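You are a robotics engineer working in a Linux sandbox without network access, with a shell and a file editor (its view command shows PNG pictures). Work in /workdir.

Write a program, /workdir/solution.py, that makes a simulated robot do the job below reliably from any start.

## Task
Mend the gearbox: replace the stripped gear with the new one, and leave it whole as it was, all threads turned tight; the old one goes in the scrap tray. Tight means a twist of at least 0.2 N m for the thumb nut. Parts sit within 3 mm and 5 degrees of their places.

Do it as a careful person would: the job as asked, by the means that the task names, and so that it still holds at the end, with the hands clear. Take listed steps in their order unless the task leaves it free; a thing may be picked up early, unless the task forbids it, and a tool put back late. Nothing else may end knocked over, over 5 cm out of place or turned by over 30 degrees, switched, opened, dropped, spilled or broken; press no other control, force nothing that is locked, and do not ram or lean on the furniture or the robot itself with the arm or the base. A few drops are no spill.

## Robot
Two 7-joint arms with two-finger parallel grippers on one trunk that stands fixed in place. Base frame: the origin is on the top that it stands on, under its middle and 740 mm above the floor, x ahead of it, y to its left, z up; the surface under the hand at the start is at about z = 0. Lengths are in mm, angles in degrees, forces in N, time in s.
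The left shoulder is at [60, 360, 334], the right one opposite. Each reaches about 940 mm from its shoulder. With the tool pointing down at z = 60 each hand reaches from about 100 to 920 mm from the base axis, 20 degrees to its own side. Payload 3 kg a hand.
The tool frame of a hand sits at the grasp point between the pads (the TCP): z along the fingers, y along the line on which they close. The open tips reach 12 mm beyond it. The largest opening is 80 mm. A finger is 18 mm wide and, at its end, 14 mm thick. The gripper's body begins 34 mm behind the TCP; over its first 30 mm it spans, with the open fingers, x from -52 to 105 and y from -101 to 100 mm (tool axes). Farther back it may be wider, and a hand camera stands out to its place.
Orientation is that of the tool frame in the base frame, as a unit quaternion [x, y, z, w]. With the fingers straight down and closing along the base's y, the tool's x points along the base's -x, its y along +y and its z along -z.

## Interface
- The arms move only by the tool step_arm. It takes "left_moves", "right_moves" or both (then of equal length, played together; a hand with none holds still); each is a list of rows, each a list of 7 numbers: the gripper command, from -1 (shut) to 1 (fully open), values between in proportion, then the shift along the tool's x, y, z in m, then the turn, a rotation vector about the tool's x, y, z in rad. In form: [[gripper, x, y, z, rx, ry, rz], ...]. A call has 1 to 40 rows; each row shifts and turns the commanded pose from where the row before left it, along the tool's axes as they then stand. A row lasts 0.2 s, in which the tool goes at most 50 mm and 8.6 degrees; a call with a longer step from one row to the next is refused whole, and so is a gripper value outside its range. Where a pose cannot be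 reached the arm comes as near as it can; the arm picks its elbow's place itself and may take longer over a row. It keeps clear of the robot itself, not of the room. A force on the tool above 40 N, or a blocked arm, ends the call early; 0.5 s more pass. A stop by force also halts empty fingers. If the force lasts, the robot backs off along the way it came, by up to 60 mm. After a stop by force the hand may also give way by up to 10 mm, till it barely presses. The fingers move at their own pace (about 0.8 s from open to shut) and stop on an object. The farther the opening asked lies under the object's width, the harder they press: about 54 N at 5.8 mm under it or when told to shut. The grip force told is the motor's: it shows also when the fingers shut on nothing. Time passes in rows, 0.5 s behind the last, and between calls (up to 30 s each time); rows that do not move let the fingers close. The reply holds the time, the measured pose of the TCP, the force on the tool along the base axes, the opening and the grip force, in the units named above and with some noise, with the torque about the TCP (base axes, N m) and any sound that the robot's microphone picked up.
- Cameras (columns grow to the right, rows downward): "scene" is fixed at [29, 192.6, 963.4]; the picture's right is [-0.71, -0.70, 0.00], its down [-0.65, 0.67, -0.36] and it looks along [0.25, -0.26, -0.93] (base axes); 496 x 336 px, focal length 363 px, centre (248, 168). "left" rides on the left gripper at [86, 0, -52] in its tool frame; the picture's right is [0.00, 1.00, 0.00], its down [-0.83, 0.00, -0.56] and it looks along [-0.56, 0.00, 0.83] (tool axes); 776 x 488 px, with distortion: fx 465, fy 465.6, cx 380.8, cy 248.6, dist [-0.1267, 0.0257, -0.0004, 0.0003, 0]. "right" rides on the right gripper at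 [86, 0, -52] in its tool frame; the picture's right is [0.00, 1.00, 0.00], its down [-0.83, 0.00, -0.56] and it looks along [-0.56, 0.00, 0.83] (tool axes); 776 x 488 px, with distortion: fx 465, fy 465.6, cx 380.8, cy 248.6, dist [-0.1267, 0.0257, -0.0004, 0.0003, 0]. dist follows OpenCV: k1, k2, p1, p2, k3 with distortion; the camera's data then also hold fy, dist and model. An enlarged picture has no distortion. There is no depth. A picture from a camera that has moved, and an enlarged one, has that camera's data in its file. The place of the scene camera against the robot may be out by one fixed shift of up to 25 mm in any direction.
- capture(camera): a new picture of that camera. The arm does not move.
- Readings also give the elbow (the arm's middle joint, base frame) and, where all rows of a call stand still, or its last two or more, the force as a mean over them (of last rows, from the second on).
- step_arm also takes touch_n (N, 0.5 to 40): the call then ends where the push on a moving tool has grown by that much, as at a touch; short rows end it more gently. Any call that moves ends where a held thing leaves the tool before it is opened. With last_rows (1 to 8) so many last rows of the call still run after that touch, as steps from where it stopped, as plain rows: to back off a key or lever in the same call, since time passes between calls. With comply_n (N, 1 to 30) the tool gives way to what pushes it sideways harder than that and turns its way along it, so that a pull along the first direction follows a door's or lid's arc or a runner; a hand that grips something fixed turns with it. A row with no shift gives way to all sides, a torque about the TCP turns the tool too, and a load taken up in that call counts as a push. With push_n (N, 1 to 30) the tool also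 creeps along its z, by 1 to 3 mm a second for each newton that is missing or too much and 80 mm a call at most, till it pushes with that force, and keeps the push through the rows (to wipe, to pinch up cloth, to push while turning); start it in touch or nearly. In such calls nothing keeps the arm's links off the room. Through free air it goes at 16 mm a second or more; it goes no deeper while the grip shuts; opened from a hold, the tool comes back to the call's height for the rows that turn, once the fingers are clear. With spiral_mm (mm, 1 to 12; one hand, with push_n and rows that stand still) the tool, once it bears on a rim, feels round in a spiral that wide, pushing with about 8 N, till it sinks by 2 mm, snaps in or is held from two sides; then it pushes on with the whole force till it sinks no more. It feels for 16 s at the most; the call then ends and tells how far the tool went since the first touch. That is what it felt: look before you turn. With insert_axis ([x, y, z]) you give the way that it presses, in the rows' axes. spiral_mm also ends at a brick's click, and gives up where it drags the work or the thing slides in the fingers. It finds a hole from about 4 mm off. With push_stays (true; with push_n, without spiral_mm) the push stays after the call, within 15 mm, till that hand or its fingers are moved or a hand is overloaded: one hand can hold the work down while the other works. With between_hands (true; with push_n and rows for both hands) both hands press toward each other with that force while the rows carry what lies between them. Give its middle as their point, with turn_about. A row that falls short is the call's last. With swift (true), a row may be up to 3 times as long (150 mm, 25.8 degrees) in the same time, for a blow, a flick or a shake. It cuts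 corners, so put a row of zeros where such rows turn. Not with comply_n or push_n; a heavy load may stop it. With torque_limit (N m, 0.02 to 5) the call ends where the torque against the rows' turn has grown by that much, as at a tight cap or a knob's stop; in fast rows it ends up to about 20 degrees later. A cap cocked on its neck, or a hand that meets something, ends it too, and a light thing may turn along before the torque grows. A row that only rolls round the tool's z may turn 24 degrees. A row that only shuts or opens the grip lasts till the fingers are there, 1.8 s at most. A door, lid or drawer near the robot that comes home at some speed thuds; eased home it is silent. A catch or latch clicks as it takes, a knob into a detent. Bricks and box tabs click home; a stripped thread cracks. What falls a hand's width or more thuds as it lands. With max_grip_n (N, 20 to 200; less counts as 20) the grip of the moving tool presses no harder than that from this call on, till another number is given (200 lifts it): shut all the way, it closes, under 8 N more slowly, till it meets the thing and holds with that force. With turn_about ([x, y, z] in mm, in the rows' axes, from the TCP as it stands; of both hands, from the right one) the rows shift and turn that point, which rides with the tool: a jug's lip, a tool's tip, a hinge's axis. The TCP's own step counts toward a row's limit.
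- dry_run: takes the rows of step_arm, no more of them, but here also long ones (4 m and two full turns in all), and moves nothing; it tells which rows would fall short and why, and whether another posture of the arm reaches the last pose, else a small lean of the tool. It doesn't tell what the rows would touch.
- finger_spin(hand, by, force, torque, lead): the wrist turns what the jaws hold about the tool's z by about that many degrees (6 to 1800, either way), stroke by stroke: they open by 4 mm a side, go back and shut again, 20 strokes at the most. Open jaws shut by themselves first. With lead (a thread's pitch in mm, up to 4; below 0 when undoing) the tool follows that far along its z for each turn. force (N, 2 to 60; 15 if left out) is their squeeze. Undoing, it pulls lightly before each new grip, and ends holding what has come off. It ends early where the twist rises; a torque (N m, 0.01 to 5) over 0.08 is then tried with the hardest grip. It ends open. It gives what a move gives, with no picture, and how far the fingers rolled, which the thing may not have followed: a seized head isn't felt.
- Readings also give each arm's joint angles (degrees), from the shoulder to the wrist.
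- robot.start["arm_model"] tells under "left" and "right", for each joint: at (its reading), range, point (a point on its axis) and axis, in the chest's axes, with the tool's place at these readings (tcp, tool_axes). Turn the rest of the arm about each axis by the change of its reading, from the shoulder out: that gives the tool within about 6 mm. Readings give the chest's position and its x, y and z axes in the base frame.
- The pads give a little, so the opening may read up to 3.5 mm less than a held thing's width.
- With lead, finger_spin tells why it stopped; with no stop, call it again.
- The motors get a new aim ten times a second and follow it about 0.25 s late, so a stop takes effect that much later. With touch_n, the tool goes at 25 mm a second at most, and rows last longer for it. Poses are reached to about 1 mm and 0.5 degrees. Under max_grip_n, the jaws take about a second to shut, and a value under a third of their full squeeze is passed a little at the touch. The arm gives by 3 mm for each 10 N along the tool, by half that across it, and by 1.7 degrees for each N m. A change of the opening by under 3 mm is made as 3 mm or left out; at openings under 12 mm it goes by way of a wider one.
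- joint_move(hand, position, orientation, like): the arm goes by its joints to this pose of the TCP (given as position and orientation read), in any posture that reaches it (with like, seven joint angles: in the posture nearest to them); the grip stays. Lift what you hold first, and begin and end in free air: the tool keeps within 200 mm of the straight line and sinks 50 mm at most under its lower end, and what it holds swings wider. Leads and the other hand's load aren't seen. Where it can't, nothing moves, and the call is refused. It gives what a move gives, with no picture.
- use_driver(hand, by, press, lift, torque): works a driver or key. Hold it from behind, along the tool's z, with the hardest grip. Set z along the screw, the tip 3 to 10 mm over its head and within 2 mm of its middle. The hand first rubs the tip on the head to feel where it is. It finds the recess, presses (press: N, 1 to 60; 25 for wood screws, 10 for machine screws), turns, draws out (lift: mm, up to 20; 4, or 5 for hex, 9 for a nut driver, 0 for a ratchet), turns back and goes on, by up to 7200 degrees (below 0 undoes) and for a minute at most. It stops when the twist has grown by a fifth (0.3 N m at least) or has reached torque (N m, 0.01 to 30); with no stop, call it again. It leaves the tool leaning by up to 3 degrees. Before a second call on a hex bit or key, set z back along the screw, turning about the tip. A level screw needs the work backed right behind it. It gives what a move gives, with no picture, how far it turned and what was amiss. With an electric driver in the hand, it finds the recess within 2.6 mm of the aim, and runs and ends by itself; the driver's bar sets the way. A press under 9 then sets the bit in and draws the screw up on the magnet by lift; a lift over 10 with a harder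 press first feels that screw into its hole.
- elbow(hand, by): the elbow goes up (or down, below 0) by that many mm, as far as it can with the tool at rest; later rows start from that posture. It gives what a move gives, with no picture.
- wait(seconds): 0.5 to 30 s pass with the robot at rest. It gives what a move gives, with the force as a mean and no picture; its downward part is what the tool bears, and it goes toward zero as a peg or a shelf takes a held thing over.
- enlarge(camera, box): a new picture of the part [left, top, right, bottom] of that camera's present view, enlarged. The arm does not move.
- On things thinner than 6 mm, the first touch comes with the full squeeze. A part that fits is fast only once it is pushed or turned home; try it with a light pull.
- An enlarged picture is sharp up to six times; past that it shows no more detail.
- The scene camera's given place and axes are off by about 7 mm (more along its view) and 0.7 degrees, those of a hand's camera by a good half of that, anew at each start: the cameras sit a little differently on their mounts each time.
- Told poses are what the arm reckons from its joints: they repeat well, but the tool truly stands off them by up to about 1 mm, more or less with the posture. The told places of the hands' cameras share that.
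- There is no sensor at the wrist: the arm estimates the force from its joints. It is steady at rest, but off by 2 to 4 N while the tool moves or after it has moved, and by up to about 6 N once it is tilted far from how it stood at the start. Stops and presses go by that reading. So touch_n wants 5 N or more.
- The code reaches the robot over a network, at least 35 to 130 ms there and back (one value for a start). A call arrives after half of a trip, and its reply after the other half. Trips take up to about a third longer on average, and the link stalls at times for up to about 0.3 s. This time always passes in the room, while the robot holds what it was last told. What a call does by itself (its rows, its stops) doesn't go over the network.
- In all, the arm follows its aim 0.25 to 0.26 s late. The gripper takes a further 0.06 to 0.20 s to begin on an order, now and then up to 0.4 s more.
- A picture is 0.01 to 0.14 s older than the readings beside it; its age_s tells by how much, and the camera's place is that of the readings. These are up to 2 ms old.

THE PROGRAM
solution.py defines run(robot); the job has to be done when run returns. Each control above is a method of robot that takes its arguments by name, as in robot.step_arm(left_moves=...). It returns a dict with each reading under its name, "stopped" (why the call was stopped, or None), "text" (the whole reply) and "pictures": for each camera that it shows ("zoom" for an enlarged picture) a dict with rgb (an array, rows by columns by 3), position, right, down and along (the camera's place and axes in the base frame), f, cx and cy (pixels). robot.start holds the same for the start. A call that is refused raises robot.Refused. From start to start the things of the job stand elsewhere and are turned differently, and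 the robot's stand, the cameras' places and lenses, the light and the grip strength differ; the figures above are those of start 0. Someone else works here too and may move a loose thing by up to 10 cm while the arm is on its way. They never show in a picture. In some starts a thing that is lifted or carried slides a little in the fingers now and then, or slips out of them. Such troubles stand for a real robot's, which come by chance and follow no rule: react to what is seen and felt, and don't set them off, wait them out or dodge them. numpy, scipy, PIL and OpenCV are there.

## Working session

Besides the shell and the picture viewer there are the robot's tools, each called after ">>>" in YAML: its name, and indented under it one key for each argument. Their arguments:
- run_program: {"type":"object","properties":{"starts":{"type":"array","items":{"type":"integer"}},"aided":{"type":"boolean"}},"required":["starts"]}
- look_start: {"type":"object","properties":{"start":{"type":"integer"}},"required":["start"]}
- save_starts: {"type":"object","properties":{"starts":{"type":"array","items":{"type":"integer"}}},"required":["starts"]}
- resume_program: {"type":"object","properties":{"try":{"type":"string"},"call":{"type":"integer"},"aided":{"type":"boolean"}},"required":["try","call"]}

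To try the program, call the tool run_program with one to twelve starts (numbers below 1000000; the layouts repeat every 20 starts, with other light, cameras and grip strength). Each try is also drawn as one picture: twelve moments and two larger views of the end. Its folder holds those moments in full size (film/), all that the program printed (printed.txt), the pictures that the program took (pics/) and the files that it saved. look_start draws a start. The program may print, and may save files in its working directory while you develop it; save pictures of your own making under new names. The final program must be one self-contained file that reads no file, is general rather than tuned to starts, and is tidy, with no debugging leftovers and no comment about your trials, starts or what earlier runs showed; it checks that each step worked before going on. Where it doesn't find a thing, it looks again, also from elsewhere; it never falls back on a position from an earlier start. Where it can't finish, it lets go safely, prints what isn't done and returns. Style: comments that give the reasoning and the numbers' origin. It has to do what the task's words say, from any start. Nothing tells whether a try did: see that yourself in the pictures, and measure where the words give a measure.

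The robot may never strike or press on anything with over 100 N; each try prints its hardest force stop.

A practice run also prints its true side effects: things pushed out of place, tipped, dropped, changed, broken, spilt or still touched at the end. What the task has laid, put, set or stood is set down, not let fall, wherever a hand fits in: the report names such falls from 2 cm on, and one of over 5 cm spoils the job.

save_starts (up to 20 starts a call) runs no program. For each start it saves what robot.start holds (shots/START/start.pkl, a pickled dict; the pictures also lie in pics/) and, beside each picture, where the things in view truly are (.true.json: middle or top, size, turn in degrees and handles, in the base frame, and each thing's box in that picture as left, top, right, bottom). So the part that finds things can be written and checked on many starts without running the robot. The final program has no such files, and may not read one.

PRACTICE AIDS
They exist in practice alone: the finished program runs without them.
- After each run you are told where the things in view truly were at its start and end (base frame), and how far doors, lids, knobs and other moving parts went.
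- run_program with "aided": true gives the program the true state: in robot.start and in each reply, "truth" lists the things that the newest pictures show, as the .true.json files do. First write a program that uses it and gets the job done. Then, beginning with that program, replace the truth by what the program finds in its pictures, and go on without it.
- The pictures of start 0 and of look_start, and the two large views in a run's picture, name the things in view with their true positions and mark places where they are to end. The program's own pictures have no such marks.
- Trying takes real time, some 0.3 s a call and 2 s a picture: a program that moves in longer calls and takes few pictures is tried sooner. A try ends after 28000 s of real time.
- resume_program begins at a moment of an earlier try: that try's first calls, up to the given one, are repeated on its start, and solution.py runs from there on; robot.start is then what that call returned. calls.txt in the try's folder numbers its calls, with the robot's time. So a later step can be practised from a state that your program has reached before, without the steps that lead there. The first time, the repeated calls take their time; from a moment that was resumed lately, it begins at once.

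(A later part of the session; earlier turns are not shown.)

```bash
cd /workdir/dev && cat see.py
```

```text
# ---------------------------------------------------------------- the things of the job
# Sizes were measured in enlarged pictures. The box's frame: origin on the table under its middle,
# x along the row of shafts toward the green gear. A part's frame: origin in the middle of its underside.

MODULE = 2.5
PLATE_TOP, POST_TOP, SHAFT_TOP, STUD_TOP = 27.6, 60.0, 64.0, 77.0
NUT_SEAT, NUT_LOOSE = 65.0, 71.0  # the thread rises 1 mm a turn; a free nut rests on its start
TRAY_FLOOR = 4.0
STUDS = (-102.0, 102.0)
SHAFTS = (-62.5, -22.5, 17.5, 62.5)
SEEN = 0.5  # share of its edges that a thing must show; a wrong match shows about a third
# Ranges of yellowness. Brass has 0.24 (0.12 in glare), the stripped gear 0.17, the board 0.1, the table 0.03.
YELLOW, PALE, BLUE, ANY = (0.1, 1), (-0.05, 0.09), (-1, -0.05), (-1, 1)


def wheel(teeth, z0, z1, turn=0.0):
    """A spur wheel, first tooth at `turn`; a flank runs straight from root to pitch circle to tip."""
    r = MODULE * teeth / 2
    flank = np.array([(r - 3.1, 1.7), (r, 1.8), (r + 2.25, 0.7)])
    tooth = np.vstack([flank * [1, -1], flank[::-1]])
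    outline = [tooth @ level(0, 0, 0, turn + 360 * k / teeth)[:2, :2].T for k in range(teeth)]
    return Solid(np.vstack(outline), z0, z1, edges='tb', step=2.5)


def ring(radius, z, at=(0, 0), edges='t'):
    """The rim of a hole or of a screw's head, in a face that looks up ('t') or down ('b')."""
    return cylinder(radius, z - 0.05, z + 0.05, at, edges, flat=True)


class Thing:
    """`solids` is what a camera sees of it, its main outline first; `bulk` is the room that it takes up.
    `local` is its frame on its carrier (the box, a hand or none), and None while its place is unknown."""

    def __init__(self, name, solids, bulk=None, local=None):
        self.name, self.solids, self.group = name, solids, [(solids, np.eye(4))]
        self.bulk = bulk or [solid for solid in solids if solid.z1 - solid.z0 > 1]
        self.corners = np.vstack([solid.corners for solid in self.bulk])
        self.low, self.high = self.corners.min(0), self.corners.max(0)
        self.middle = (self.low + self.high) / 2
        self.carrier, self.local = None, local

    @property
    def pose(self):
        if self.carrier is None:
            return self.local
        return None if self.carrier.pose is None else self.carrier.pose @ self.local

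    @property
    def place(self):
        return apply(self.pose, self.middle)

    def put(self, pose, carrier=None):
        self.carrier, self.local = carrier, pose if carrier is None else inverse(carrier.pose) @ pose

    def bodies(self):
        return [apply(self.pose, solid.corners) for solid in self.bulk]

    def distance(self, points):
        """How far the nearest of the points (last axis but one) is from it, up to 40 mm; below 0 inside."""
        local = apply(inverse(self.pose), points)
        near = ((local > self.low - 40) & (local < self.high + 40)).all(-1)
        gaps = np.full(near.shape, 40.0)
        gaps[near] = np.min([gaps[near]] + [solid.distance(local[near]) for solid in self.bulk], axis=0)
        return gaps.min(-1)


# Ways to take one feature of a part: frames of the hand on the part, the width between the pads, and
# by how many mm the fingers are held back from their full depth.
Grips = namedtuple('Grips', 'frames width short')


def grips(centre, width, depth, pitches, yaws=range(0, 360, 10)):
    """The hand may pitch about the line on which the pads close; the TCP stays `depth` short of the centre."""
    return [Grips(np.array([level(*centre, yaw) @ frame(turn=(0, pitch, 0)) @ frame((0, 0, depth + short))
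                            for yaw in yaws for pitch in pitches]), width, short) for short in (0, 3)]


FROM_ABOVE, FROM_BELOW = span(18, 6), 180 + span(30, 6)


class Part(Thing):
    """A part of the gearbox. It slides down a pin at `along`, from the pin's `tip` to its `seat`, and
    looks the same after a turn by `pitch`. Loose, it may come to rest at any of the `tilts`."""

    def __init__(self, name, solids, tint, along, seat, tip, pitch, ways, tilts):
        super().__init__(name, solids)
        self.tint, self.along, self.seat, self.tip, self.pitch, self.ways = tint, along, seat, tip, pitch, ways
        self.grip = frame(min(ways[0].frames, key=tilt)[:3, 3])  # where the TCP is, straight from above
        self.width = ways[0].width
        self.opening = self.width + 9
        self.footprint = grid(*(np.linspace(-h, h, 2 + int(h / 7.5)) for h in self.high[:2]), [5])
        self.phases = np.arange(0, pitch, 4.0) if 0 < pitch < 360 else [0]
        self.rests = [[self.resting(level(0, 0, 0, yaw) @ frame(turn=(0, angle, 0)))
                       for yaw in range(0, 360, 2 if pitch == 360 else 36 if angle % 180 else 360)] for angle in tilts]

    def resting(self, attitude):
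        """Turned so, its pose with its middle over the origin and its lowest point at z = 0."""
        return frame((*-apply(attitude, self.middle)[:2], -apply(attitude, self.corners)[:, 2].min())) @ attitude

    def has_tint(self, yellowness):
        return (self.tint[0] < yellowness) & (yellowness < self.tint[1])


def gear(name, tint, wheels, height, shaft, seat):
    """Held by its hub, the fingertips end 9 mm under the hub's top, clear of the teeth; overturned, it is
    held by its big wheel. It may lie with one side on the board (16 degrees) or the box (32), on its
    hub's end, or on the hub's edge and its teeth."""
    solids = [wheel(*w) for w in wheels] + [cylinder(9, wheels[-1][2], height)]
    radius = solids[0].reach.max()
    ways = grips((0, 0, height - 4.5), 18, 7.5, FROM_ABOVE) + grips((0, 0, 4), 2 * radius, 5, FROM_BELOW)
    tilts = (0, 16, 32, 180 - np.degrees(np.arctan2(height - 8, radius - 9)), 180)
    return Part(name, solids, tint, SHAFTS[shaft], seat, SHAFT_TOP, 360 / wheels[-1][0], ways, tilts)


def thumb_nut(stud):
    """A knurled disc on a neck. It may also rest on the edges of both (42 degrees), on its rim or its top."""
    solids = [cylinder(12.55, 5, 14, edges='tb'), cylinder(12.9, 5.5, 13.5, edges='v', flat=True),
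              cylinder(7, 0, 5), ring(3.3, 14), ring(3.3, 0, edges='b')]
    ways = grips((0, 0, 9.5), 24, 5.5, np.r_[span(72, 6), FROM_BELOW])
    return Part('thumb nut', solids, YELLOW, stud, NUT_SEAT, STUD_TOP, 0, ways, (0, 42, 90, 180))


def clear_cover():
    """Its handle stands a little off the middle. Held by the handle's ends, the pads square it up."""
    solids = [block(232, 30, 0, 5, edges='tb', step=3, flat=True), block(21.7, 11.9, 5, 19, (-2.4, 0), step=1.2)]
    ways = grips((-2.4, 0, 13), 22, 7, FROM_ABOVE, (-90, 90))
    return Part('cover', solids, ANY, 0, POST_TOP, STUD_TOP, 360, ways, [0])


class Bench:
    """Where everything is, and how pictures bring that up to date."""

    def __init__(self):
        self.box = Thing('gearbox', [block(235.7, 90, 0, PLATE_TOP, edges='t', step=3)]
                         + [ring(3.25, 28.3, (u, v)) for u in (-108, 0, 108) for v in (-38, 38)]
                         + [cylinder(6.9, PLATE_TOP, POST_TOP, (u, 0), step=1.5) for u in STUDS]
                         + [cylinder(3, NUT_SEAT, STUD_TOP - 1, (u, 0), 'v') for u in STUDS]
                         + [cylinder(2, PLATE_TOP, SHAFT_TOP, (u, 0), 't') for u in SHAFTS])
        walls = [block(130, 4, 0, 28, (0, v)) for v in (-63, 63)] + [block(4, 130, 0, 28, (u, 0)) for u in (-63, 63)]
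        self.tray = Thing('scrap tray', [block(130, 130, 0, 28, edges='tb', step=4, flat=True)],
                          [block(130, 130, 0, TRAY_FLOOR), *walls])
        self.board = Thing('gear board', [block(100, 110, 0, 9, edges='t', step=4), cylinder(3, 9, 24, edges='')])
        self.leaflet = Thing('leaflet', [block(297, 420, -1, 0, edges='t', step=6)], [block(297, 420, -150, 0)])
        self.table = Thing('table', [], [block(1600, 1600, -50, 0, edges='')], np.eye(4))
        stands = [block(190, 190, 0, 300, (25, y), '') for y in (-360, 360)] + [block(100, 100, 0, 900, edges='')]

        double = [(20, 0, 8, 9), (10, 8, 19)]
        self.red = gear('red gear', ANY, [(12, 0, 8)], 30, 0, 29)
        self.old = gear('stripped gear', YELLOW, double, 30, 1, 29)
        self.new = gear('new gear', PALE, double, 30, 1, 29)
        self.blue = gear('blue gear', BLUE, [(22, 0, 8)], 20, 2, 39)
        self.green = gear('green gear', ANY, [(14, 0, 8)], 20, 3, 39)
        self.cover, self.nuts = clear_cover(), [thumb_nut(stud) for stud in STUDS]
        self.parts = [self.red, self.old, self.new, self.blue, self.green, self.cover, *self.nuts]
        self.things = [self.box, self.tray, self.board, self.leaflet, self.table,
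                       Thing("robot's stands", [], stands, np.eye(4)), *self.parts]
        for part in self.parts:
            if part is not self.new:
                self.pin(part, part.seat, 0)
        self.pin(self.blue, self.blue.seat, self.blue.pitch / 2)

    def pin(self, part, z, turn):
        part.carrier, part.local = self.box, level(part.along, 0, z, turn)

    def on(self, carrier):
        return [part for part in self.parts if part.carrier is carrier]

    def held(self):
        return [part for part in self.parts if part.carrier not in (None, self.box)]

    def at_rest(self):
        return [thing for thing in self.things if thing.pose is not None and thing not in self.held()]

    def clearance(self, points, ignore=()):
        return np.min([thing.distance(points) for thing in self.at_rest() if thing not in ignore], axis=0)

    def box_group(self):
        return self.box.group + [(part.solids, part.local) for part in self.on(self.box)]

    def in_tray(self, part):
        return (part.carrier is None and part.pose is not None
                and np.abs(apply(inverse(self.tray.pose), part.place)[:2]).max() < 40)

    # ------------------------------------------------------------ things whose place is known roughly

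    def see_box(self, view, radius=6, depth=0):
        """Find the box near its last known place, and how each part in it sits and is turned."""
        clear, spread = view.behind(self.held()), (9, 9, 9, 3, 3, 3)
        poses = nearby(clear, self.box_group(), [self.box.pose @ level(0, 0, 0, a) for a in (-1.5, 0, 1.5)],
                       grid(span(radius, 1.5), span(radius, 1.5), span(depth, 6)))
        fit, before = best_fit(clear, self.box_group(), poses, spread), self.box.pose
        if fit.share >= 0.8 * SEEN:
            self.box.put(fit.pose)
            for part in self.on(self.box):
                self.see_fitted(view, part)
            fit = refine(clear, self.box_group(), fit.pose, spread, (4, 3, 2, 1.5))
        self.box.put(fit.pose if fit.share >= SEEN else before)
        return fit.share >= SEEN

    def see_fitted(self, view, part):
        """Is the part on its pin? Notes its height there and, for a gear, how it is turned."""
        view = view.behind([other for other in self.on(self.box) + self.held() if other is not part])
        guesses = [self.box.pose @ level(part.along, 0, part.seat, phase) for phase in part.phases]
        poses = nearby(view, part.group, guesses, grid([0], [0], np.arange(0, 10)), 2)
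        fit = best_fit(view, part.group, poses, (0.05, 0.05, 2, 0.05, 0.05, 4))
        if fit.share >= SEEN:
            local = inverse(self.box.pose) @ fit.pose
            self.pin(part, local[2, 3] if local[2, 3] > part.seat + 2.2 else part.seat,  # a fit errs by up to 1.5 mm
                     heading(local) if len(part.phases) > 1 else 0)
        return fit.share >= SEEN

    def see_held(self, view, part):
        """Find how the part sits in the hand. It can have slid along the pads and tipped between them;
        a round one may also be turned. That it has slid far needs clearly better evidence."""
        view = view.in_frame(view.hand)
        spread = (0.4, 0.05, 2, 0.05, 2, 0.05) if part is self.cover else (2, 0.5, 2, 0.5, 3, 4)
        pivot = frame(apply(part.local, part.grip[:3, 3]))
        guesses = [pivot @ frame(turn=(0, tip, 0)) @ inverse(pivot) @ part.local @ level(0, 0, 0, phase)
                   for tip in (0, -8, 8) for phase in part.phases]
        slid = best_fit(view, part.group, nearby(view, part.group, guesses, grid(span(7, 1), [0], span(7, 1)), 3), spread)
        fit = refine(view, part.group, part.local, spread)
        if slid.share > fit.share + 0.06:
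            fit = slid
        if fit.share >= SEEN:
            part.local = self.best_half(view, part, fit, spread).pose
        return fit.share >= SEEN

    def best_half(self, view, part, fit, spread):
        """A double gear's big wheel also fits when the pinion is half a tooth off, so try both."""
        if part in (self.old, self.new) or part is self.cover and part.carrier is None:  # the cover, end for end
            return best([fit, refine(view, part.group, fit.pose @ level(0, 0, 0, part.pitch / 2), spread)])
        return fit

    def see_loose(self, view, part):
        return self.match_loose(view, part, [part.pose], 12) or self.find(view, part)

    def match_loose(self, view, part, poses, radius):
        """Look for a part within a radius of each pose, in all the ways in which it can lie."""
        shifts, spread, fits = grid(span(radius, 1.5), span(radius, 1.5)), (5, 5, 3, 8, 8, 8), []
        for pose in poses:
            middle = apply(pose, part.middle)
            sight = np.linspace(middle, view.pose[:3, 3], 20)
            clear = view.behind([thing for thing in self.at_rest() + self.held()
                                 if thing.solids and thing is not part and thing.distance(sight) < 40])
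            ground = frame((*middle[:2], apply(pose, part.corners)[:, 2].min()))
            for guesses in [[pose]] + [ground @ np.array(rest) for rest in part.rests]:
                guesses = [guess @ level(0, 0, 0, phase) for guess in guesses for phase in part.phases]
                fit = best_fit(clear, part.group, nearby(clear, part.group, guesses, shifts, 2), spread)
                if fit.share >= SEEN and fit.weight > 15 and self.looks_like(view, part, fit.pose):
                    fits.append(self.best_half(clear, part, fit, spread))
        if fits:
            part.put(best(fits).pose)
            local = inverse(self.box.pose) @ part.pose
            if np.hypot(local[0, 3] - part.along, local[1, 3]) < 4 and tilt(local) < 10:  # on its own pin
                self.pin(part, local[2, 3], heading(local))
        return bool(fits)

    def looks_like(self, view, part, pose):
        """Has it the part's colour? A nut's few edges also fit on bits of the stripped gear or the
        board, so it must be yellower than four fifths of what surrounds it."""
        inside = view.yellowness(apply(pose, part.bulk[0].corners * [0.7, 0.7, 1])).mean()
        turns = np.arange(20) * np.pi / 10
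        around = view.yellowness(apply(pose, part.middle) + 19 * np.c_[np.cos(turns), np.sin(turns)] @ view.pose[:3, :2].T)
        return part.has_tint(inside) and (part not in self.nuts or inside > np.percentile(around, 80) + 0.05)

    def see_tray(self, view):
        view = view.behind(self.held())
        poses = nearby(view, self.tray.group, [self.tray.pose], grid(span(24, 1.5), span(24, 1.5)))
        fit = best_fit(view, self.tray.group, poses, (5, 5, 0.5, 0.3, 0.3, 3))
        if fit.share >= SEEN:
            self.tray.put(fit.pose)
        return fit.share >= SEEN

    # ------------------------------------------------------------ things that may be anywhere

    def find(self, view, thing):
        """Search the whole of a view for a thing; what is known to be something else is left out."""
        if thing in self.parts:
            return self.find_part(view, thing)
        others = [other for other in self.at_rest() + self.held()
                  if other.solids and other not in (thing, self.board, self.tray, *self.on(thing))]
        view = view.without([body for other in others for body in other.bodies()])
        group, spread = thing.group, (10, 10, 2, 0.5, 0.5, 5)

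        def candidates(period, step, attitude=np.eye(4)):
            attitudes = [level(0, 0, 0, a) @ attitude for a in span(period / 2, step)]
            poses = sweep(view, thing.solids[0], attitudes, self.table_places(7), 7, 4)
            return [pose for guess in poses for pose in nearby(view, group, [guess], grid(span(21, 1.5), span(21, 1.5)))]

        if thing is self.box:
            poses, group = [self.facing(view, pose) for pose in candidates(180, 4)], self.box_group()
        elif thing is self.tray:  # it is red
            poses = [pose for pose in candidates(90, 6)
                     if np.median(view.colours(apply(pose, grid(span(45, 45), span(45, 45), [0])))[:, 0]) > 0.48]
        elif thing is self.board:
            poses = candidates(180, 8)
        else:  # the leaflet, an A3 sheet that stands on its long edge and leans back by 27 degrees
            poses, spread = candidates(60, 2, frame(turn=(0, -63, 0)) @ frame((148.5, 0, 0))), (10, 10, 2, 1, 1, 3)
        fit = best_fit(view, group, poses, spread)
        if fit.share >= SEEN:
            thing.put(fit.pose)
        return fit.share >= SEEN

    def facing(self, view, pose):
        """The plate fits both ways round: tell by the red and the green gear, and by the blue one's side."""
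        def colour(along, aside, z):
            return view.colours(apply(pose, grid(along + span(6, 6), (-aside, aside), [z]))).mean(0)

        lead = ((colour(SHAFTS[0], 11, 37) - colour(SHAFTS[3], 11, 47)) @ [1, -1, 0]
                + (colour(SHAFTS[2], 21, 47) - colour(-SHAFTS[2], 21, 37)) @ [-1, 0, 1])
        return pose if lead > 0 else pose @ level(0, 0, 0, 180)

    def table_places(self, step):
        return grid(np.arange(70, 640, step), span(500, step), [0])

    def find_part(self, view, part):
        """A part may lie on the table, on any wide top that stands on it, or back on its own pin."""
        step = 7 if part is self.cover else 3.5
        places = [self.table_places(step)]
        for thing in {self.box, self.tray, self.board, *self.on(self.box)} & set(self.at_rest()) - {part}:
            places += [apply(thing.pose, grid(*(span(h, step) for h in solid.half), [solid.z1]))
                       for solid in thing.bulk if solid.half.min() > 12]
        places = np.vstack(places)
        places = places[part.has_tint(view.yellowness(places + [0, 0, part.middle[2] / 2]))]
        alike = [other for other in self.at_rest() + self.held() if other is not part
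                 and (other is self.leaflet or np.allclose(other.high, part.high))]  # its twin, and its pictures
        view = view.without([body for other in alike for body in other.bodies()])
        poses = sweep(view, part.solids[0], [a for rest in part.rests for a in rest], places, step, 4)
        if not any(other.along == part.along for other in self.on(self.box) if other is not part):
            poses.append(self.box.pose @ level(part.along, 0, part.seat + 3, 0))
        return self.match_loose(view, part, poses, 9)
```

```bash
cd /workdir/dev && cat debug.py; cat off.py; ls ../runs | tail -15
```

```text
# ================= dev only
import pickle as _pk, time as _tm, traceback as _tb
np.set_printoptions(suppress=True,precision=2,linewidth=220)
_D=dict(n=0,t=0,truth=[],calls=0,last=None)
_print=print
def log(*a):
    with open('log.txt','a') as f: _print(f"[{_D['calls']} {_D['t']:.0f}s]",*a,file=f)
def print(*a): log('PRINT',*a); _print(*[str(x)[:60] for x in a])
_order=Arm.order
def _o(self,control,**k):
    def c(**k):
        r=control(**k); _D['t']=r['time_s']; _D['calls']+=1; _D['r']=r
        for l in r.get('text','').split('\n'):
            if 'out of reach' in l or 'sound' in l or 'heard' in l or 'micro' in l: log('TEXT',l[:200])
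        return r
    s=_order(self,c,**k); r=_D['r']; rows=k.pop(self.side+'_moves',None)
    log(f'   {self.side[0]}',f'n={len(rows)} {k or ""}' if rows else 'JM',self.pose[:3,3].round(1),f'yaw {heading(self.pose):.1f} tilt {tilt(self.pose):.1f} w {self.width} F',r[self.side+'_ft_force'],'j',np.round(self.joints).astype(int),'ely',round(r[self.side+'_elbow'][1]),('STOP '+s[:110]) if s else ''); return s
Arm.order=_o
class _Rob:
    def __init__(s,r): s.r=r; s.start=r.start; s.Refused=r.Refused
    def capture(s,**k):
        r=s.r.capture(**k); _D['calls']+=1; _D['truth']=r.get('truth') or []; _D['pic']=r['pictures'][k['camera']]; return r
    def __getattr__(s,n): return getattr(s.r,n)
def _state(job):
    b=job.bench
    return [(t.name,'box' if t.carrier is b.box else 'hand' if t.carrier else None,None if t.local is None else t.local.copy()) for t in b.things]
_look=Arm.look
def _l(self):
    v=_look(self); _D['n']+=1; log('LOOK',_D['n']); job=_D['job']
    _pk.dump(dict(pic={k:x for k,x in _D['pic'].items() if k!='rgb'},side=self.side,pose=self.pose,mount=self.mount,mounts=[a.mount for a in job.arms],width=self.width,calibrated=self.calibrated,truth=_D['truth'],calls=_D['calls'],
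        state=_state(job)),open(f"v{_D['n']:03}.pkl",'wb'))
    cv2.imwrite(f"v{_D['n']:03}.png",v.rgb[:,:,::-1]); return v
Arm.look=_l
_NAME={'gearbox':'gearbox base','cover':'clear cover','scrap tray':'scrap','leaflet':'gearbox leaflet'}
def _err(t):
    if t.local is None: return ''
    c=[x for x in _D['truth'] if x['name']==_NAME.get(t.name,t.name)]
    p=apply(t.pose,(0,0,{'gearbox':38.5,'scrap tray':4,'gear board':12,'leaflet':0}.get(t.name,t.high[2]/2)))
    if not c: return f'at {p.round(1)} tilt {tilt(t.pose):.1f}'
    x=min(c,key=lambda x:np.linalg.norm(p-x.get('centre',x.get('top'))))
    return f"at {p.round(0)} err {(p-x.get('centre',x.get('top'))).round(1)} yaw {wrap(heading(t.pose)-x['yaw'],getattr(t,'pitch',360) or 1e-3):.1f} tilt {tilt(t.pose):.1f}/{x.get('tilt')}"
_bf=best_fit
def best_fit(*a):
    r=_bf(*a); _D['sh'].append(round(float(r.share),2)); return r
def _wrap_see(name):
    f=getattr(Bench,name)
    def g(self,view,*a):
        outer=_D.get('sh'); _D['sh']=[]; t0=_tm.process_time(); r=f(self,view,*a)
        t=a[0] if a and isinstance(a[0],Thing) else self.tray if name=='see_tray' else self.box
        if outer is None: log(' ',name,t.name,bool(r),_err(t),f'h {t.local[2,3]-t.seat:.1f}' if name=='see_fitted' else '',numbers(t.local).round(1) if name=='see_held' else '',f'{_tm.process_time()-t0:.1f}s',str(_D['sh']).replace("'",'').replace(' ','')[:150])
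        else: outer.append(t.name[:3]+str(max(_D['sh'],default=0)))
        _D['sh']=outer; return r
    setattr(Bench,name,g)
for _n in [n for n in vars(Bench) if n.startswith('see_') or n=='find']: _wrap_see(_n)
def _wrap_step(name):
    f=getattr(Job,name)
    def g(self,*a,**k):
        if name not in('feel_down','grasp_for'): log(name.upper(),*[x.name for x in a if isinstance(x,Thing)])
        r=f(self,*a,**k)
        if name in('feel_down','slide_on'): log('  ->',name,np.round(r,1))
        if name=='grasp_for': log('    grasp',r[0][:3,3].round(),f'yaw {heading(r[0]):.0f} tilt {tilt(r[0]):.0f} askew {tilt(inverse(r[0])@a[0].pose):.0f} w {r[1]:.0f} body',self.bench.clearance(apply(r[0],BODY)).round(),'tips',self.bench.clearance(apply(r[0],fingers(r[1]+9))).round(1))
        return r
    setattr(Job,name,g)
for _n in 'survey calibrate search set_aside scrap refit screw_on unscrew slide_on sway pick_up set_down retire feel_down turn_over inspect leave back_off grasp_for'.split(): _wrap_step(_n)
_init=Job.__init__
def _i(self,robot): _init(self,robot); _D['job']=self
Job.__init__=_i
_run=run
def run(robot):
    try: _run(_Rob(robot))
    except Exception: log(_tb.format_exc()); _print(_tb.format_exc()[-300:])
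    log('END')
"""offline: rebuild a Bench and View from a saved look"""
import sys,pickle,glob,cv2,numpy as np
sys.path.insert(0,'/workdir/dev')
import lib
from lib import *
np.set_printoptions(suppress=True,precision=2,linewidth=200)
class FakeArm(Arm):
    def __init__(s,d):
        s.side=d['side']; s.sign=1 if s.side=='left' else -1; s.shoulder=np.array([60.,360*s.sign]); s.pose=d['pose']; s.mount=d['mount']; s.width=d['width']; s.calibrated=d['calibrated']
def load(path):
    d=pickle.load(open(path+'.pkl','rb')); pic=dict(d['pic']); pic['rgb']=cv2.imread(path+'.png')[:,:,::-1]
    arm=FakeArm(d); v=View(pic); v.hand,v.pose=arm.pose,arm.pose@arm.mount
    v=v.without([apply(arm.pose,finger(arm.width,s)) for s in(-1,1)],3 if arm.calibrated else 40)
    b=Bench()
    st=d['state']
    for t,(n,c,l) in zip(b.things[:4]+b.parts,st[:4]+st[-8:]):
        t.carrier={'box':b.box,'hand':arm,None:None}[c]; t.local=l
    return b,v,arm,d['truth']
def looks(pattern):
    for f in sorted(glob.glob(f'/workdir/runs/{pattern}/v*.pkl')): yield f[:-4]
def state(path): return pickle.load(open(path+'.pkl','rb'))
NAME={'gearbox':'gearbox base','cover':'clear cover','scrap tray':'scrap','leaflet':'gearbox leaflet'}
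def true(t,truth,near=None):
    c=[x for x in truth if x['name']==NAME.get(t.name,t.name)]
    if not c: return None
    p=t.pose[:3,3] if near is None else near
    return min(c,key=lambda x:np.linalg.norm(p-x.get('centre',x.get('top'))))
def draw(v,group,pose,im=None,col=(0,255,0),k=1):
    im=cv2.resize(v.rgb[:,:,::-1],None,fx=k,fy=k,interpolation=cv2.INTER_CUBIC) if im is None else im
    r=edges_in_view(v,group,pose)
    for u in v.pixels(apply(pose,r[:,:3])): cv2.circle(im,tuple(np.rint((u+.5)*k-.5).astype(int)),1 if k>1 else 0,col,-1)
    return im

import re
def events(pattern):
    """(path of look, name of see-function, part name, line) from the logs"""
    for f in sorted(glob.glob(f'/workdir/runs/{pattern}/log.txt')):
        n=None
        for l in open(f):
            m=re.search(r'LOOK (\d+)',l)
            if m: n=int(m[1])
            m=re.search(r'\]   (see_\w+|find) (.+?) (True|False)',l)
            if m: yield f[:-7]+f'v{n:03}',m[1],m[2],l.strip()
def err(t,truth):
    x=true(t,truth)
    return (t.place-x['centre']).round(1),round(wrap(heading(t.pose)-x['yaw'],t.pitch or 1e-3),1),round(float(tilt(t.pose)),1),x.get('tilt')
023_start3
024_start6
025_start5
026_start5
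027_start0
027_start1
027_start12
027_start15
027_start16
027_start17
027_start18
027_start19
027_start3
027_start6
027_start9
```

```bash
cd /workdir/runs/027_start16 && ls | head -30; grep -n 'PRINT' log.txt | head -30; wc -l log.txt
```

```text
calls.txt
film
film.png
log.txt
pics
printed.txt
solution.py
v001.pkl
v001.png
v002.pkl
v002.png
v003.pkl
v003.png
v004.pkl
v004.png
v005.pkl
v005.png
v006.pkl
v006.png
v007.pkl
v007.png
v008.pkl
v008.png
v009.pkl
v009.png
v010.pkl
v010.png
v011.pkl
v011.png
v012.pkl
110:[69 210s] PRINT something is in the way of the thumb nut
113:[70 223s] PRINT a move was refused: it found no way there; nothing moved
116:[71 224s] PRINT a move was refused: it found no way there; nothing moved
119:[72 226s] PRINT a move was refused: it found no way there; nothing moved
122:[73 227s] PRINT a move was refused: it found no way there; nothing moved
125:[74 228s] PRINT a move was refused: it found no way there; nothing moved
128:[75 229s] PRINT a move was refused: it found no way there; nothing moved
131:[76 231s] PRINT a move was refused: it found no way there; nothing moved
134:[77 232s] PRINT a move was refused: it found no way there; nothing moved
137:[78 233s] PRINT a move was refused: it found no way there; nothing moved
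140:[79 234s] PRINT a move was refused: it found no way there; nothing moved
143:[80 236s] PRINT a move was refused: it found no way there; nothing moved
144:[80 236s] PRINT Not done: taking off the thumb nut, and all that comes after it.
146:[81 237s] PRINT a move was refused: it found no way there; nothing moved
149:[82 238s] PRINT a move was refused: it found no way there; nothing moved
152:[83 239s] PRINT a move was refused: it found no way there; nothing moved
155:[84 241s] PRINT a move was refused: it found no way there; nothing moved
156:[84 241s] PRINT Not done: taking the hand away.
157 log.txt
```

```bash
cd /workdir/dev && cat core.py
```

```text
import copy
from collections import namedtuple

import cv2
import numpy as np
from scipy.optimize import least_squares
from scipy.spatial.transform import Rotation

# ---------------------------------------------------------------- rigid frames (mm, degrees)

def frame(shift=(0, 0, 0), turn=(0, 0, 0)):
    """4x4 frame from a shift and a rotation vector."""
    out = np.eye(4)
    out[:3, :3] = cv2.Rodrigues(np.radians(np.array(turn, float)))[0]
    out[:3, 3] = shift
    return out


def numbers(f):
    """The shift and rotation vector of a frame, as six numbers."""
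    return np.r_[f[:3, 3], Rotation.from_matrix(f[:3, :3]).as_rotvec(degrees=True)]


def level(x, y, z, yaw):
    return frame((x, y, z), (0, 0, yaw))


def inverse(f):
    out = np.eye(4)
    out[:3, :3] = f[:3, :3].T
    out[:3, 3] = -f[:3, :3].T @ f[:3, 3]
    return out


def apply(f, points):
    return np.asarray(points, float) @ f[:3, :3].T + f[:3, 3]


def apply_each(frames, points):
    frames = np.asarray(frames)
    return points @ frames[:, :3, :3].transpose(0, 2, 1) + frames[:, None, :3, 3]


def raised(f, by):
    return frame((0, 0, by)) @ f


def shifted(f, shifts):
    frames = np.repeat(f[None], len(shifts), 0)
    frames[:, :shifts.shape[1], 3] += shifts
    return frames


def heading(f):
    """The turn about the vertical that is left once the tilt is taken out."""
    return np.degrees(np.arctan2(f[..., 1, 0] - f[..., 0, 1], f[..., 0, 0] + f[..., 1, 1]))


def tilt(f):
    return np.degrees(np.arccos(np.clip(f[..., 2, 2], -1, 1)))


def lean(f):
    """The least turn that tips the vertical onto a frame's z."""
    return unit(np.cross([0, 0, 1], f[:3, 2])) * tilt(f)


def leaning(position, turn, yaw):
    return frame(position, turn) @ level(0, 0, 0, yaw)


def apart(f, g):
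    """How much two frames differ, a degree counting as a millimetre."""
    return np.linalg.norm(numbers(inverse(f) @ g))


def wrap(angle, period=360.0):
    return (angle + period / 2) % period - period / 2


def grid(*axes):
    return np.stack(np.meshgrid(*axes, indexing='ij'), -1).reshape(-1, len(axes)).astype(float)


def span(radius, step):
    return step * np.arange(-int(radius / step), int(radius / step) + 1)


def unit(v):
    v = np.asarray(v, float)
    return v / np.maximum(np.linalg.norm(v, axis=-1, keepdims=True), 1e-9)


# ---------------------------------------------------------------- shapes

class Solid:
    """An upright prism with a star-shaped outline. `edges` names the edges worth looking for:
    t(op), b(ottom), v(ertical; of a round solid, its two contour lines). A `flat` one hides nothing."""

    def __init__(self, outline, z0, z1, at=(0, 0), edges='tbv', step=1.5, radius=None, flat=False):
        self.z0, self.z1, self.at, self.radius, self.flat = z0, z1, np.array(at, float), radius, flat
        self.edges, self.step = edges, step
        a = np.array(outline, float)
        self.outline = a + self.at
        d = np.roll(a, -1, 0) - a
        out = unit(np.c_[d[:, 1], -d[:, 0], np.zeros(len(a))])
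        rows = []
        for i in range(len(a)):
            n = max(1, round(np.linalg.norm(d[i]) / step))
            for s in (np.arange(n) + 0.5) / n:
                for key, z, up in (('t', z1, 1), ('b', z0, -1)):
                    if key in edges:
                        rows.append([*(self.outline[i] + s * d[i]), z, *unit(d[i]), 0, *out[i], 0, 0, up])
            if 'v' in edges and radius is None:
                rows += [[*self.outline[i], z, 0, 0, 1, *out[i], *out[i - 1]] for z in self.heights()]
        # A row: point, direction of the edge, and the normals of the two faces that meet there.
        self.rows = np.array(rows, float).reshape(-1, 12)
        dense = (a[:, None] + np.linspace(0, 1, 40)[:, None] * d[:, None]).reshape(-1, 2)
        self.reach = np.interp(np.arange(720) * np.pi / 360 - np.pi, np.arctan2(dense[:, 1], dense[:, 0]),
                               np.hypot(*dense.T), period=2 * np.pi)
        # As an obstacle it is a block, or else a full disc; `corners` lie round that, 12 mm apart or less.
        self.round, self.half = len(a) > 4, np.abs(a).max(0)
        if self.round:
            turns = np.arange(16) * np.pi / 8
            ring = self.reach.max() * np.c_[np.cos(turns), np.sin(turns)]
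        else:
            ring = np.vstack([np.linspace(p, p + q, 1 + int(np.hypot(*q) / 12), False) for p, q in zip(a, d)])
        self.corners = np.array([[*p, z] for z in (z0, z1) for p in ring + self.at])

    def distance(self, points):
        """How far each point is from it; below 0 inside."""
        p = points[:, :2] - self.at
        aside = np.hypot(*p.T) - self.reach.max() if self.round else np.abs(p) - self.half
        q = np.c_[aside, np.maximum(self.z0 - points[:, 2], points[:, 2] - self.z1)]

    def heights(self):
        n = max(1, round((self.z1 - self.z0) / self.step))
        return self.z0 + (np.arange(n) + 0.5) / n * (self.z1 - self.z0)

    def rows_from(self, eye):
        one, other = (((eye - self.rows[:, :3]) * self.rows[:, k:k + 3]).sum(1) > 0 for k in (6, 9))
        rows = self.rows[one | other]
        to_eye = eye[:2] - self.at
        if self.radius and 'v' in self.edges and np.hypot(*to_eye) > 1.5 * self.radius:
            for side in (-1, 1):
                a = np.arctan2(to_eye[1], to_eye[0]) + side * np.arccos(self.radius / np.hypot(*to_eye))
                n = np.array([np.cos(a), np.sin(a), 0])
                rows = np.vstack([rows, [[*(self.at + self.radius * n[:2]), z, 0, 0, 1, *n, *n]
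                                         for z in self.heights()]])
        return rows

    def hides(self, points, eye):
        """Which points lie behind this solid as seen from the eye."""
        p, d = points[:, :2] - self.at, eye - points
        dz = np.where(np.abs(d[:, 2]) < 1e-6, 1e-6, d[:, 2])
        ta, tb = (self.z0 - points[:, 2]) / dz, (self.z1 - points[:, 2]) / dz
        dd = (d[:, :2] ** 2).sum(1) + 1e-9
        mid = -(p * d[:, :2]).sum(1) / dd
        half = np.sqrt(np.maximum(mid ** 2 - ((p ** 2).sum(1) - self.reach.max() ** 2) / dd, 0))
        lo = np.maximum(np.maximum(np.minimum(ta, tb), mid - half), 0)
        hi = np.minimum(np.minimum(np.maximum(ta, tb), mid + half), 1)
        hidden = hi > lo + 1e-9
        if self.radius is None and hidden.any():
            k = np.flatnonzero(hidden)
            t = lo[k, None] + (hi - lo)[k, None] * np.linspace(0, 1, 14)
            q = p[k, None] + t[..., None] * d[k, None, :2]
            index = np.rint((np.arctan2(q[..., 1], q[..., 0]) + np.pi) * 360 / np.pi).astype(int) % 720
            hidden[k] = (np.hypot(q[..., 0], q[..., 1]) < self.reach[index]).any(1)
        return hidden


def cylinder(radius, z0, z1, at=(0, 0), edges='tbv', step=1.2, flat=False):
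    n = max(14, round(2 * np.pi * radius / step))
    a = np.arange(n) * 2 * np.pi / n
    corner = radius / np.cos(np.pi / n)  # so that the sides' middles lie on the circle
    return Solid(corner * np.c_[np.cos(a), np.sin(a)], z0, z1, at, edges, max(step, 2 * np.pi * radius / n),
                 radius, flat)


def block(length, width, z0, z1, at=(0, 0), edges='tbv', step=2.0, flat=False):
    corners = np.array([[1, -1], [1, 1], [-1, 1], [-1, -1]]) * [length / 2, width / 2]
    return Solid(corners, z0, z1, at, edges, step, None, flat)


# ---------------------------------------------------------------- pictures

class View:
    """A picture, its lens, and `pose`: the camera's frame (right, down, along) in the base frame."""

    def __init__(self, picture):
        self.rgb = np.ascontiguousarray(picture['rgb'][..., :3])
        self.size = self.rgb.shape[1::-1]
        self.focal = np.array([picture['f'], picture.get('fy', picture['f'])], float)
        self.centre = np.array([picture['cx'], picture['cy']], float)
        self.dist = np.array(picture.get('dist', np.zeros(5)), float)
        self.told = np.eye(4)
        axes = np.array([picture['right'], picture['down'], picture['along']], float).T
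        self.told[:3, :3] = Rotation.from_matrix(axes).as_matrix()
        self.told[:3, 3] = picture['position']
        self.pose = self.told
        self.blind = np.zeros(self.rgb.shape[:2], bool)
        self.screens = []  # (solids, frame in the camera) of what stands in the way
        self._maps = {}
        # Colour gradients (x, y) per pixel. The square root evens out edges in shade and in light.
        image = cv2.GaussianBlur(np.sqrt(self.rgb.astype(np.float32) + 6) * 16, (0, 0), 0.8)
        self.slopes = [cv2.Sobel(image, cv2.CV_32F, 1 - k, k, ksize=3, scale=1 / 8) for k in (0, 1)]

    def lens(self, p):
        """Pixels of points given in the camera's frame."""
        z = np.maximum(p[..., 2], 1.0)
        x, y = np.clip(p[..., 0] / z, -1.6, 1.6), np.clip(p[..., 1] / z, -1.6, 1.6)
        k1, k2, p1, p2, k3 = self.dist
        r = x * x + y * y
        scale = 1 + r * (k1 + r * (k2 + r * k3))
        return np.stack([x * scale + 2 * p1 * x * y + p2 * (r + 2 * x * x),
                         y * scale + p1 * (r + 2 * y * y) + 2 * p2 * x * y], -1) * self.focal + self.centre

    def pixels(self, points):
        return self.lens(apply(inverse(self.pose), points))

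    def shows(self, uv, margin=3):
        u, v = np.rint(uv[..., 0]).astype(int), np.rint(uv[..., 1]).astype(int)
        inside = (u >= margin) & (v >= margin) & (u < self.size[0] - margin) & (v < self.size[1] - margin)
        return inside & ~self.blind[np.clip(v, 0, self.size[1] - 1), np.clip(u, 0, self.size[0] - 1)]

    def without(self, bodies, margin=3):
        """This view, blind where these convex bodies (each given by its corners) are."""
        cover = self.blind.astype(np.uint8)
        for corners in bodies:
            hull = cv2.convexHull(np.rint(self.pixels(corners)).astype(np.int32))
            cv2.fillConvexPoly(cover, hull, 1)
            cv2.polylines(cover, [hull], True, 1, 2 * margin + 1)
        view = copy.copy(self)
        view.blind = cover > 0
        return view

    def behind(self, things):
        """This view, with these things hiding whatever lies behind them."""
        view = copy.copy(self)
        view.screens = [(thing.bulk, inverse(self.pose) @ thing.pose) for thing in things]
        return view

    def in_frame(self, f):
        """This view, with places reckoned in that frame instead of the base's."""
        view = copy.copy(self)
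        view.pose = inverse(f) @ self.pose
        return view

    def scale(self, points):
        """Pixels to a millimetre at these points."""
        return self.focal[0] / np.maximum(apply(inverse(self.pose), points)[..., 2], 60)

    def colours(self, points):
        """The shares of red, green and blue at each point."""
        uv = np.clip(np.rint(self.pixels(points)).astype(int), 0, np.array(self.size) - 1)
        rgb = self.rgb[uv[:, 1], uv[:, 0]] + 10.0
        return rgb / rgb.sum(1, keepdims=True)

    def yellowness(self, points):
        """The lesser of the red and green shares, less the blue share."""
        colours = self.colours(points)
        return colours[:, :2].min(1) - colours[:, 2]

    def edge_strength(self, uv, normal):
        """How much of an edge across `normal` there is at uv (N x K x 2)."""
        uv = uv.astype(np.float32)
        gx, gy = (cv2.remap(g, uv[..., 0], uv[..., 1], cv2.INTER_CUBIC) for g in self.slopes)
        nx, ny = normal[:, 0, None, None], normal[:, 1, None, None]
        return np.linalg.norm(gx * nx + gy * ny, axis=-1) - np.linalg.norm(gy * nx - gx * ny, axis=-1)

    def edge_maps(self, slack):
        """For eight directions: near 1 within `slack` px of an edge across that direction. The local
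        mean is taken off, or any busy patch (the leaflet, say) would look like everything."""
        if slack not in self._maps:
            gx, gy = self.slopes
            xx, yy, xy = (gx * gx).sum(-1), (gy * gy).sum(-1), (gx * gy).sum(-1)
            disc = cv2.getStructuringElement(cv2.MORPH_ELLIPSE, (2 * slack + 1,) * 2)
            maps = []
            for a in np.arange(8) * np.pi / 8:
                across = np.maximum(xx * np.cos(a) ** 2 + yy * np.sin(a) ** 2 + xy * np.sin(2 * a), 0)
                g = np.maximum(np.sqrt(across) - 1.5 * np.sqrt(np.maximum(xx + yy - across, 0)) - 0.5, 0)
                g = cv2.GaussianBlur(cv2.dilate((g / (g + 4)).astype(np.float32), disc), (0, 0), 0.3 + slack / 2)
                maps.append(g - 0.7 * cv2.blur(g, (25 + 6 * slack,) * 2))
            self._maps[slack] = np.array(maps)
        return self._maps[slack]


def likeness(view, rows, frames, slack):
    """Mean edge evidence for the same edge samples at each of many frames (in the camera)."""
    maps, scores = view.edge_maps(slack), []
    frames, rows = np.array(frames, np.float32), rows.astype(np.float32)
    for part in np.array_split(frames, 1 + len(frames) * len(rows) // 150000):
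        turn = part[:, :3, :3].transpose(0, 2, 1)
        p = rows[:, :3] @ turn + part[:, None, :3, 3]
        t = rows[:, 3:6] @ turn
        along = t[..., :2] * p[..., 2:] - p[..., :2] * t[..., 2:]
        way = np.rint(np.arctan2(along[..., 0], -along[..., 1]) * 8 / np.pi).astype(int) % 8
        uv = view.lens(p)
        u, v = (np.clip(np.rint(uv[..., k]).astype(int), 0, view.size[k] - 1) for k in (0, 1))
        scores.append((maps[way, v, u] * view.shows(uv)).mean(1))
    return np.concatenate(scores)


def edges_in_view(view, group, pose):
    """The edge samples of a group at this pose that the view shows, in the group's frame."""
    placed = [(solids, inverse(view.pose) @ pose @ f) for solids, f in group]
    rows, lifted = [], []
    for (solids, f), (_, in_camera) in zip(group, placed):
        own = np.vstack([s.rows_from(inverse(in_camera)[:3, 3]) for s in solids])
        points = apply(in_camera, own[:, :3] + 0.3 * own[:, 6:9])
        points -= 0.5 * unit(points)
        shown = view.shows(view.lens(points)) & (points[:, 2] > 20)
        rows.append(np.c_[apply(f, own[shown, :3]), own[shown, 3:6] @ f[:3, :3].T])
        lifted.append(points[shown])  # just off the surface, so that a solid does not hide its own edges
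    rows, lifted = np.vstack(rows), np.vstack(lifted)
    free = np.ones(len(rows), bool)
    for solids, f in placed + view.screens:
        back = inverse(f)
        points = apply(back, lifted)
        for solid in solids:
            if not solid.flat:
                free &= ~solid.hides(points, back[:3, 3])
    return rows[free]


def project_edges(view, rows, f):
    uv = view.lens(apply(f, rows[:, :3]))
    along = unit(view.lens(apply(f, rows[:, :3] + 0.1 * rows[:, 3:6])) - uv)
    return uv, np.c_[along[:, 1], -along[:, 0]]


def nearest_edges(view, uv, normal, reach):
    """Offset (px, along the normal) and strength of the likeliest edge within reach of each sample."""
    if not len(uv):
        return np.zeros(0), np.zeros(0)
    steps = np.arange(-np.ceil(reach) - 0.5, np.ceil(reach) + 0.75, 0.5)
    g = view.edge_strength(uv[:, None] + steps[:, None] * normal[:, None], normal)
    peak = (g[:, 1:-1] >= g[:, :-2]) & (g[:, 1:-1] > g[:, 2:]) & (g[:, 1:-1] > 0)
    worth = np.where(peak, np.sqrt(np.abs(g[:, 1:-1])) * np.exp(-0.7 * (steps[1:-1] / reach) ** 2), 0)
    i, k = np.arange(len(uv)), worth.argmax(1) + 1
    a, b, c = g[i, k - 1], g[i, k], g[i, k + 1]
    offset = steps[k] + 0.25 * np.clip((a - c) / np.minimum(a - 2 * b + c, -1e-6), -1, 1)
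    return offset, np.where(worth.max(1) > 0, b, 0)


# `share` of the visible edge samples found their match. `weight` ranks rival fits: the matches beyond
# the two in five that a wrong fit gets by chance, so that a shape which explains more edges wins.
Fit = namedtuple('Fit', 'weight share pose')
NO_FIT = Fit(-np.inf, 0.0, None)


def best(fits):
    return max(fits, key=lambda fit: fit.weight, default=NO_FIT)


def refine(view, group, pose, spread, reaches=(6, 4, 3, 2, 1.5)):
    """Move a group (a list of solids, each with its frame) until its edges lie on the picture's.

    `spread` says how far the pose may be off: along x, y and z, then about them."""
    camera, spread, x = inverse(view.pose), np.array(spread, float), np.zeros(6)

    def moved(y):
        return frame(pose[:3, 3] + y[:3], y[3:]) @ frame(-pose[:3, 3]) @ pose

    def matches(reach):
        rows = edges_in_view(view, group, moved(x))
        uv, normal = project_edges(view, rows, camera @ moved(x))
        return rows[:, :3], uv, normal, *nearest_edges(view, uv, normal, reach)

    for reach in reaches:
        points, uv, normal, offset, strength = matches(reach)
        slope = np.array([((view.lens(apply(camera @ moved(x + 0.01 * e), points)) - uv) * normal).sum(1) / 0.01
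                          for e in np.eye(6)]).T
        step = np.zeros(6)
        for _ in range(6):
            weight = (strength / (strength + 4)) ** 2 / (1 + ((slope @ step - offset) / (0.35 * reach)) ** 2)
            step = np.linalg.solve(slope.T @ (slope * weight[:, None]) + np.diag(spread ** -2),
                                   slope.T @ (weight * offset) - x / spread ** 2)
        x = x + step
    close = max(1.0, 0.3 * view.scale(moved(x)[:3, 3]))  # 1 px or 0.3 mm
    *_, offset, strength = matches(1.5 * close)
    matched, count = np.sum((np.abs(offset) < close) & (strength > 1.5)), len(offset) + 10
    return Fit(matched - 0.4 * count, matched / count, moved(x))


def best_fit(view, group, poses, spread):
    return best(refine(view, group, pose, spread) for pose in poses)


def thinned(rows, count):
    return rows[np.linspace(0, len(rows) - 1, min(count, len(rows))).astype(int)]


def sweep(view, outline, attitudes, places, step, count):
    """The likeliest few poses of an outline among all these attitudes and places (a `step` apart)."""
    places = places[view.shows(view.pixels(places))]
    if not len(places):
        return []
    camera, rows = inverse(view.pose), thinned(outline.rows, 32)
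    slack = int(np.clip(round(0.6 * step * np.median(view.scale(places))), 1, 6))
    scores = np.array([likeness(view, rows, camera @ shifted(attitude, places), slack) for attitude in attitudes])
    found = []
    while len(found) < count and scores.max() > 0:
        a, p = np.unravel_index(scores.argmax(), scores.shape)
        found.append(frame(places[p]) @ attitudes[a])
        scores[:, np.linalg.norm(places - places[p], axis=1) < 20] = 0
    return found


def nearby(view, group, guesses, shifts, count=1):
    """The likeliest few of the guesses, each at the best of the shifts."""
    camera, found = inverse(view.pose), []
    slack = int(np.clip(round(1.1 * view.scale(guesses[0][:3, 3])), 1, 4))  # 1.1 mm
    for guess in guesses:
        rows = edges_in_view(view, group, guess)
        if len(rows) >= 20:
            poses = shifted(guess, shifts)
            scores = likeness(view, thinned(rows, 160), camera @ poses, slack)
            found.append((scores.max(), poses[scores.argmax()]))
    return [pose for _, pose in sorted(found, key=lambda f: -f[0])[:count]]
```

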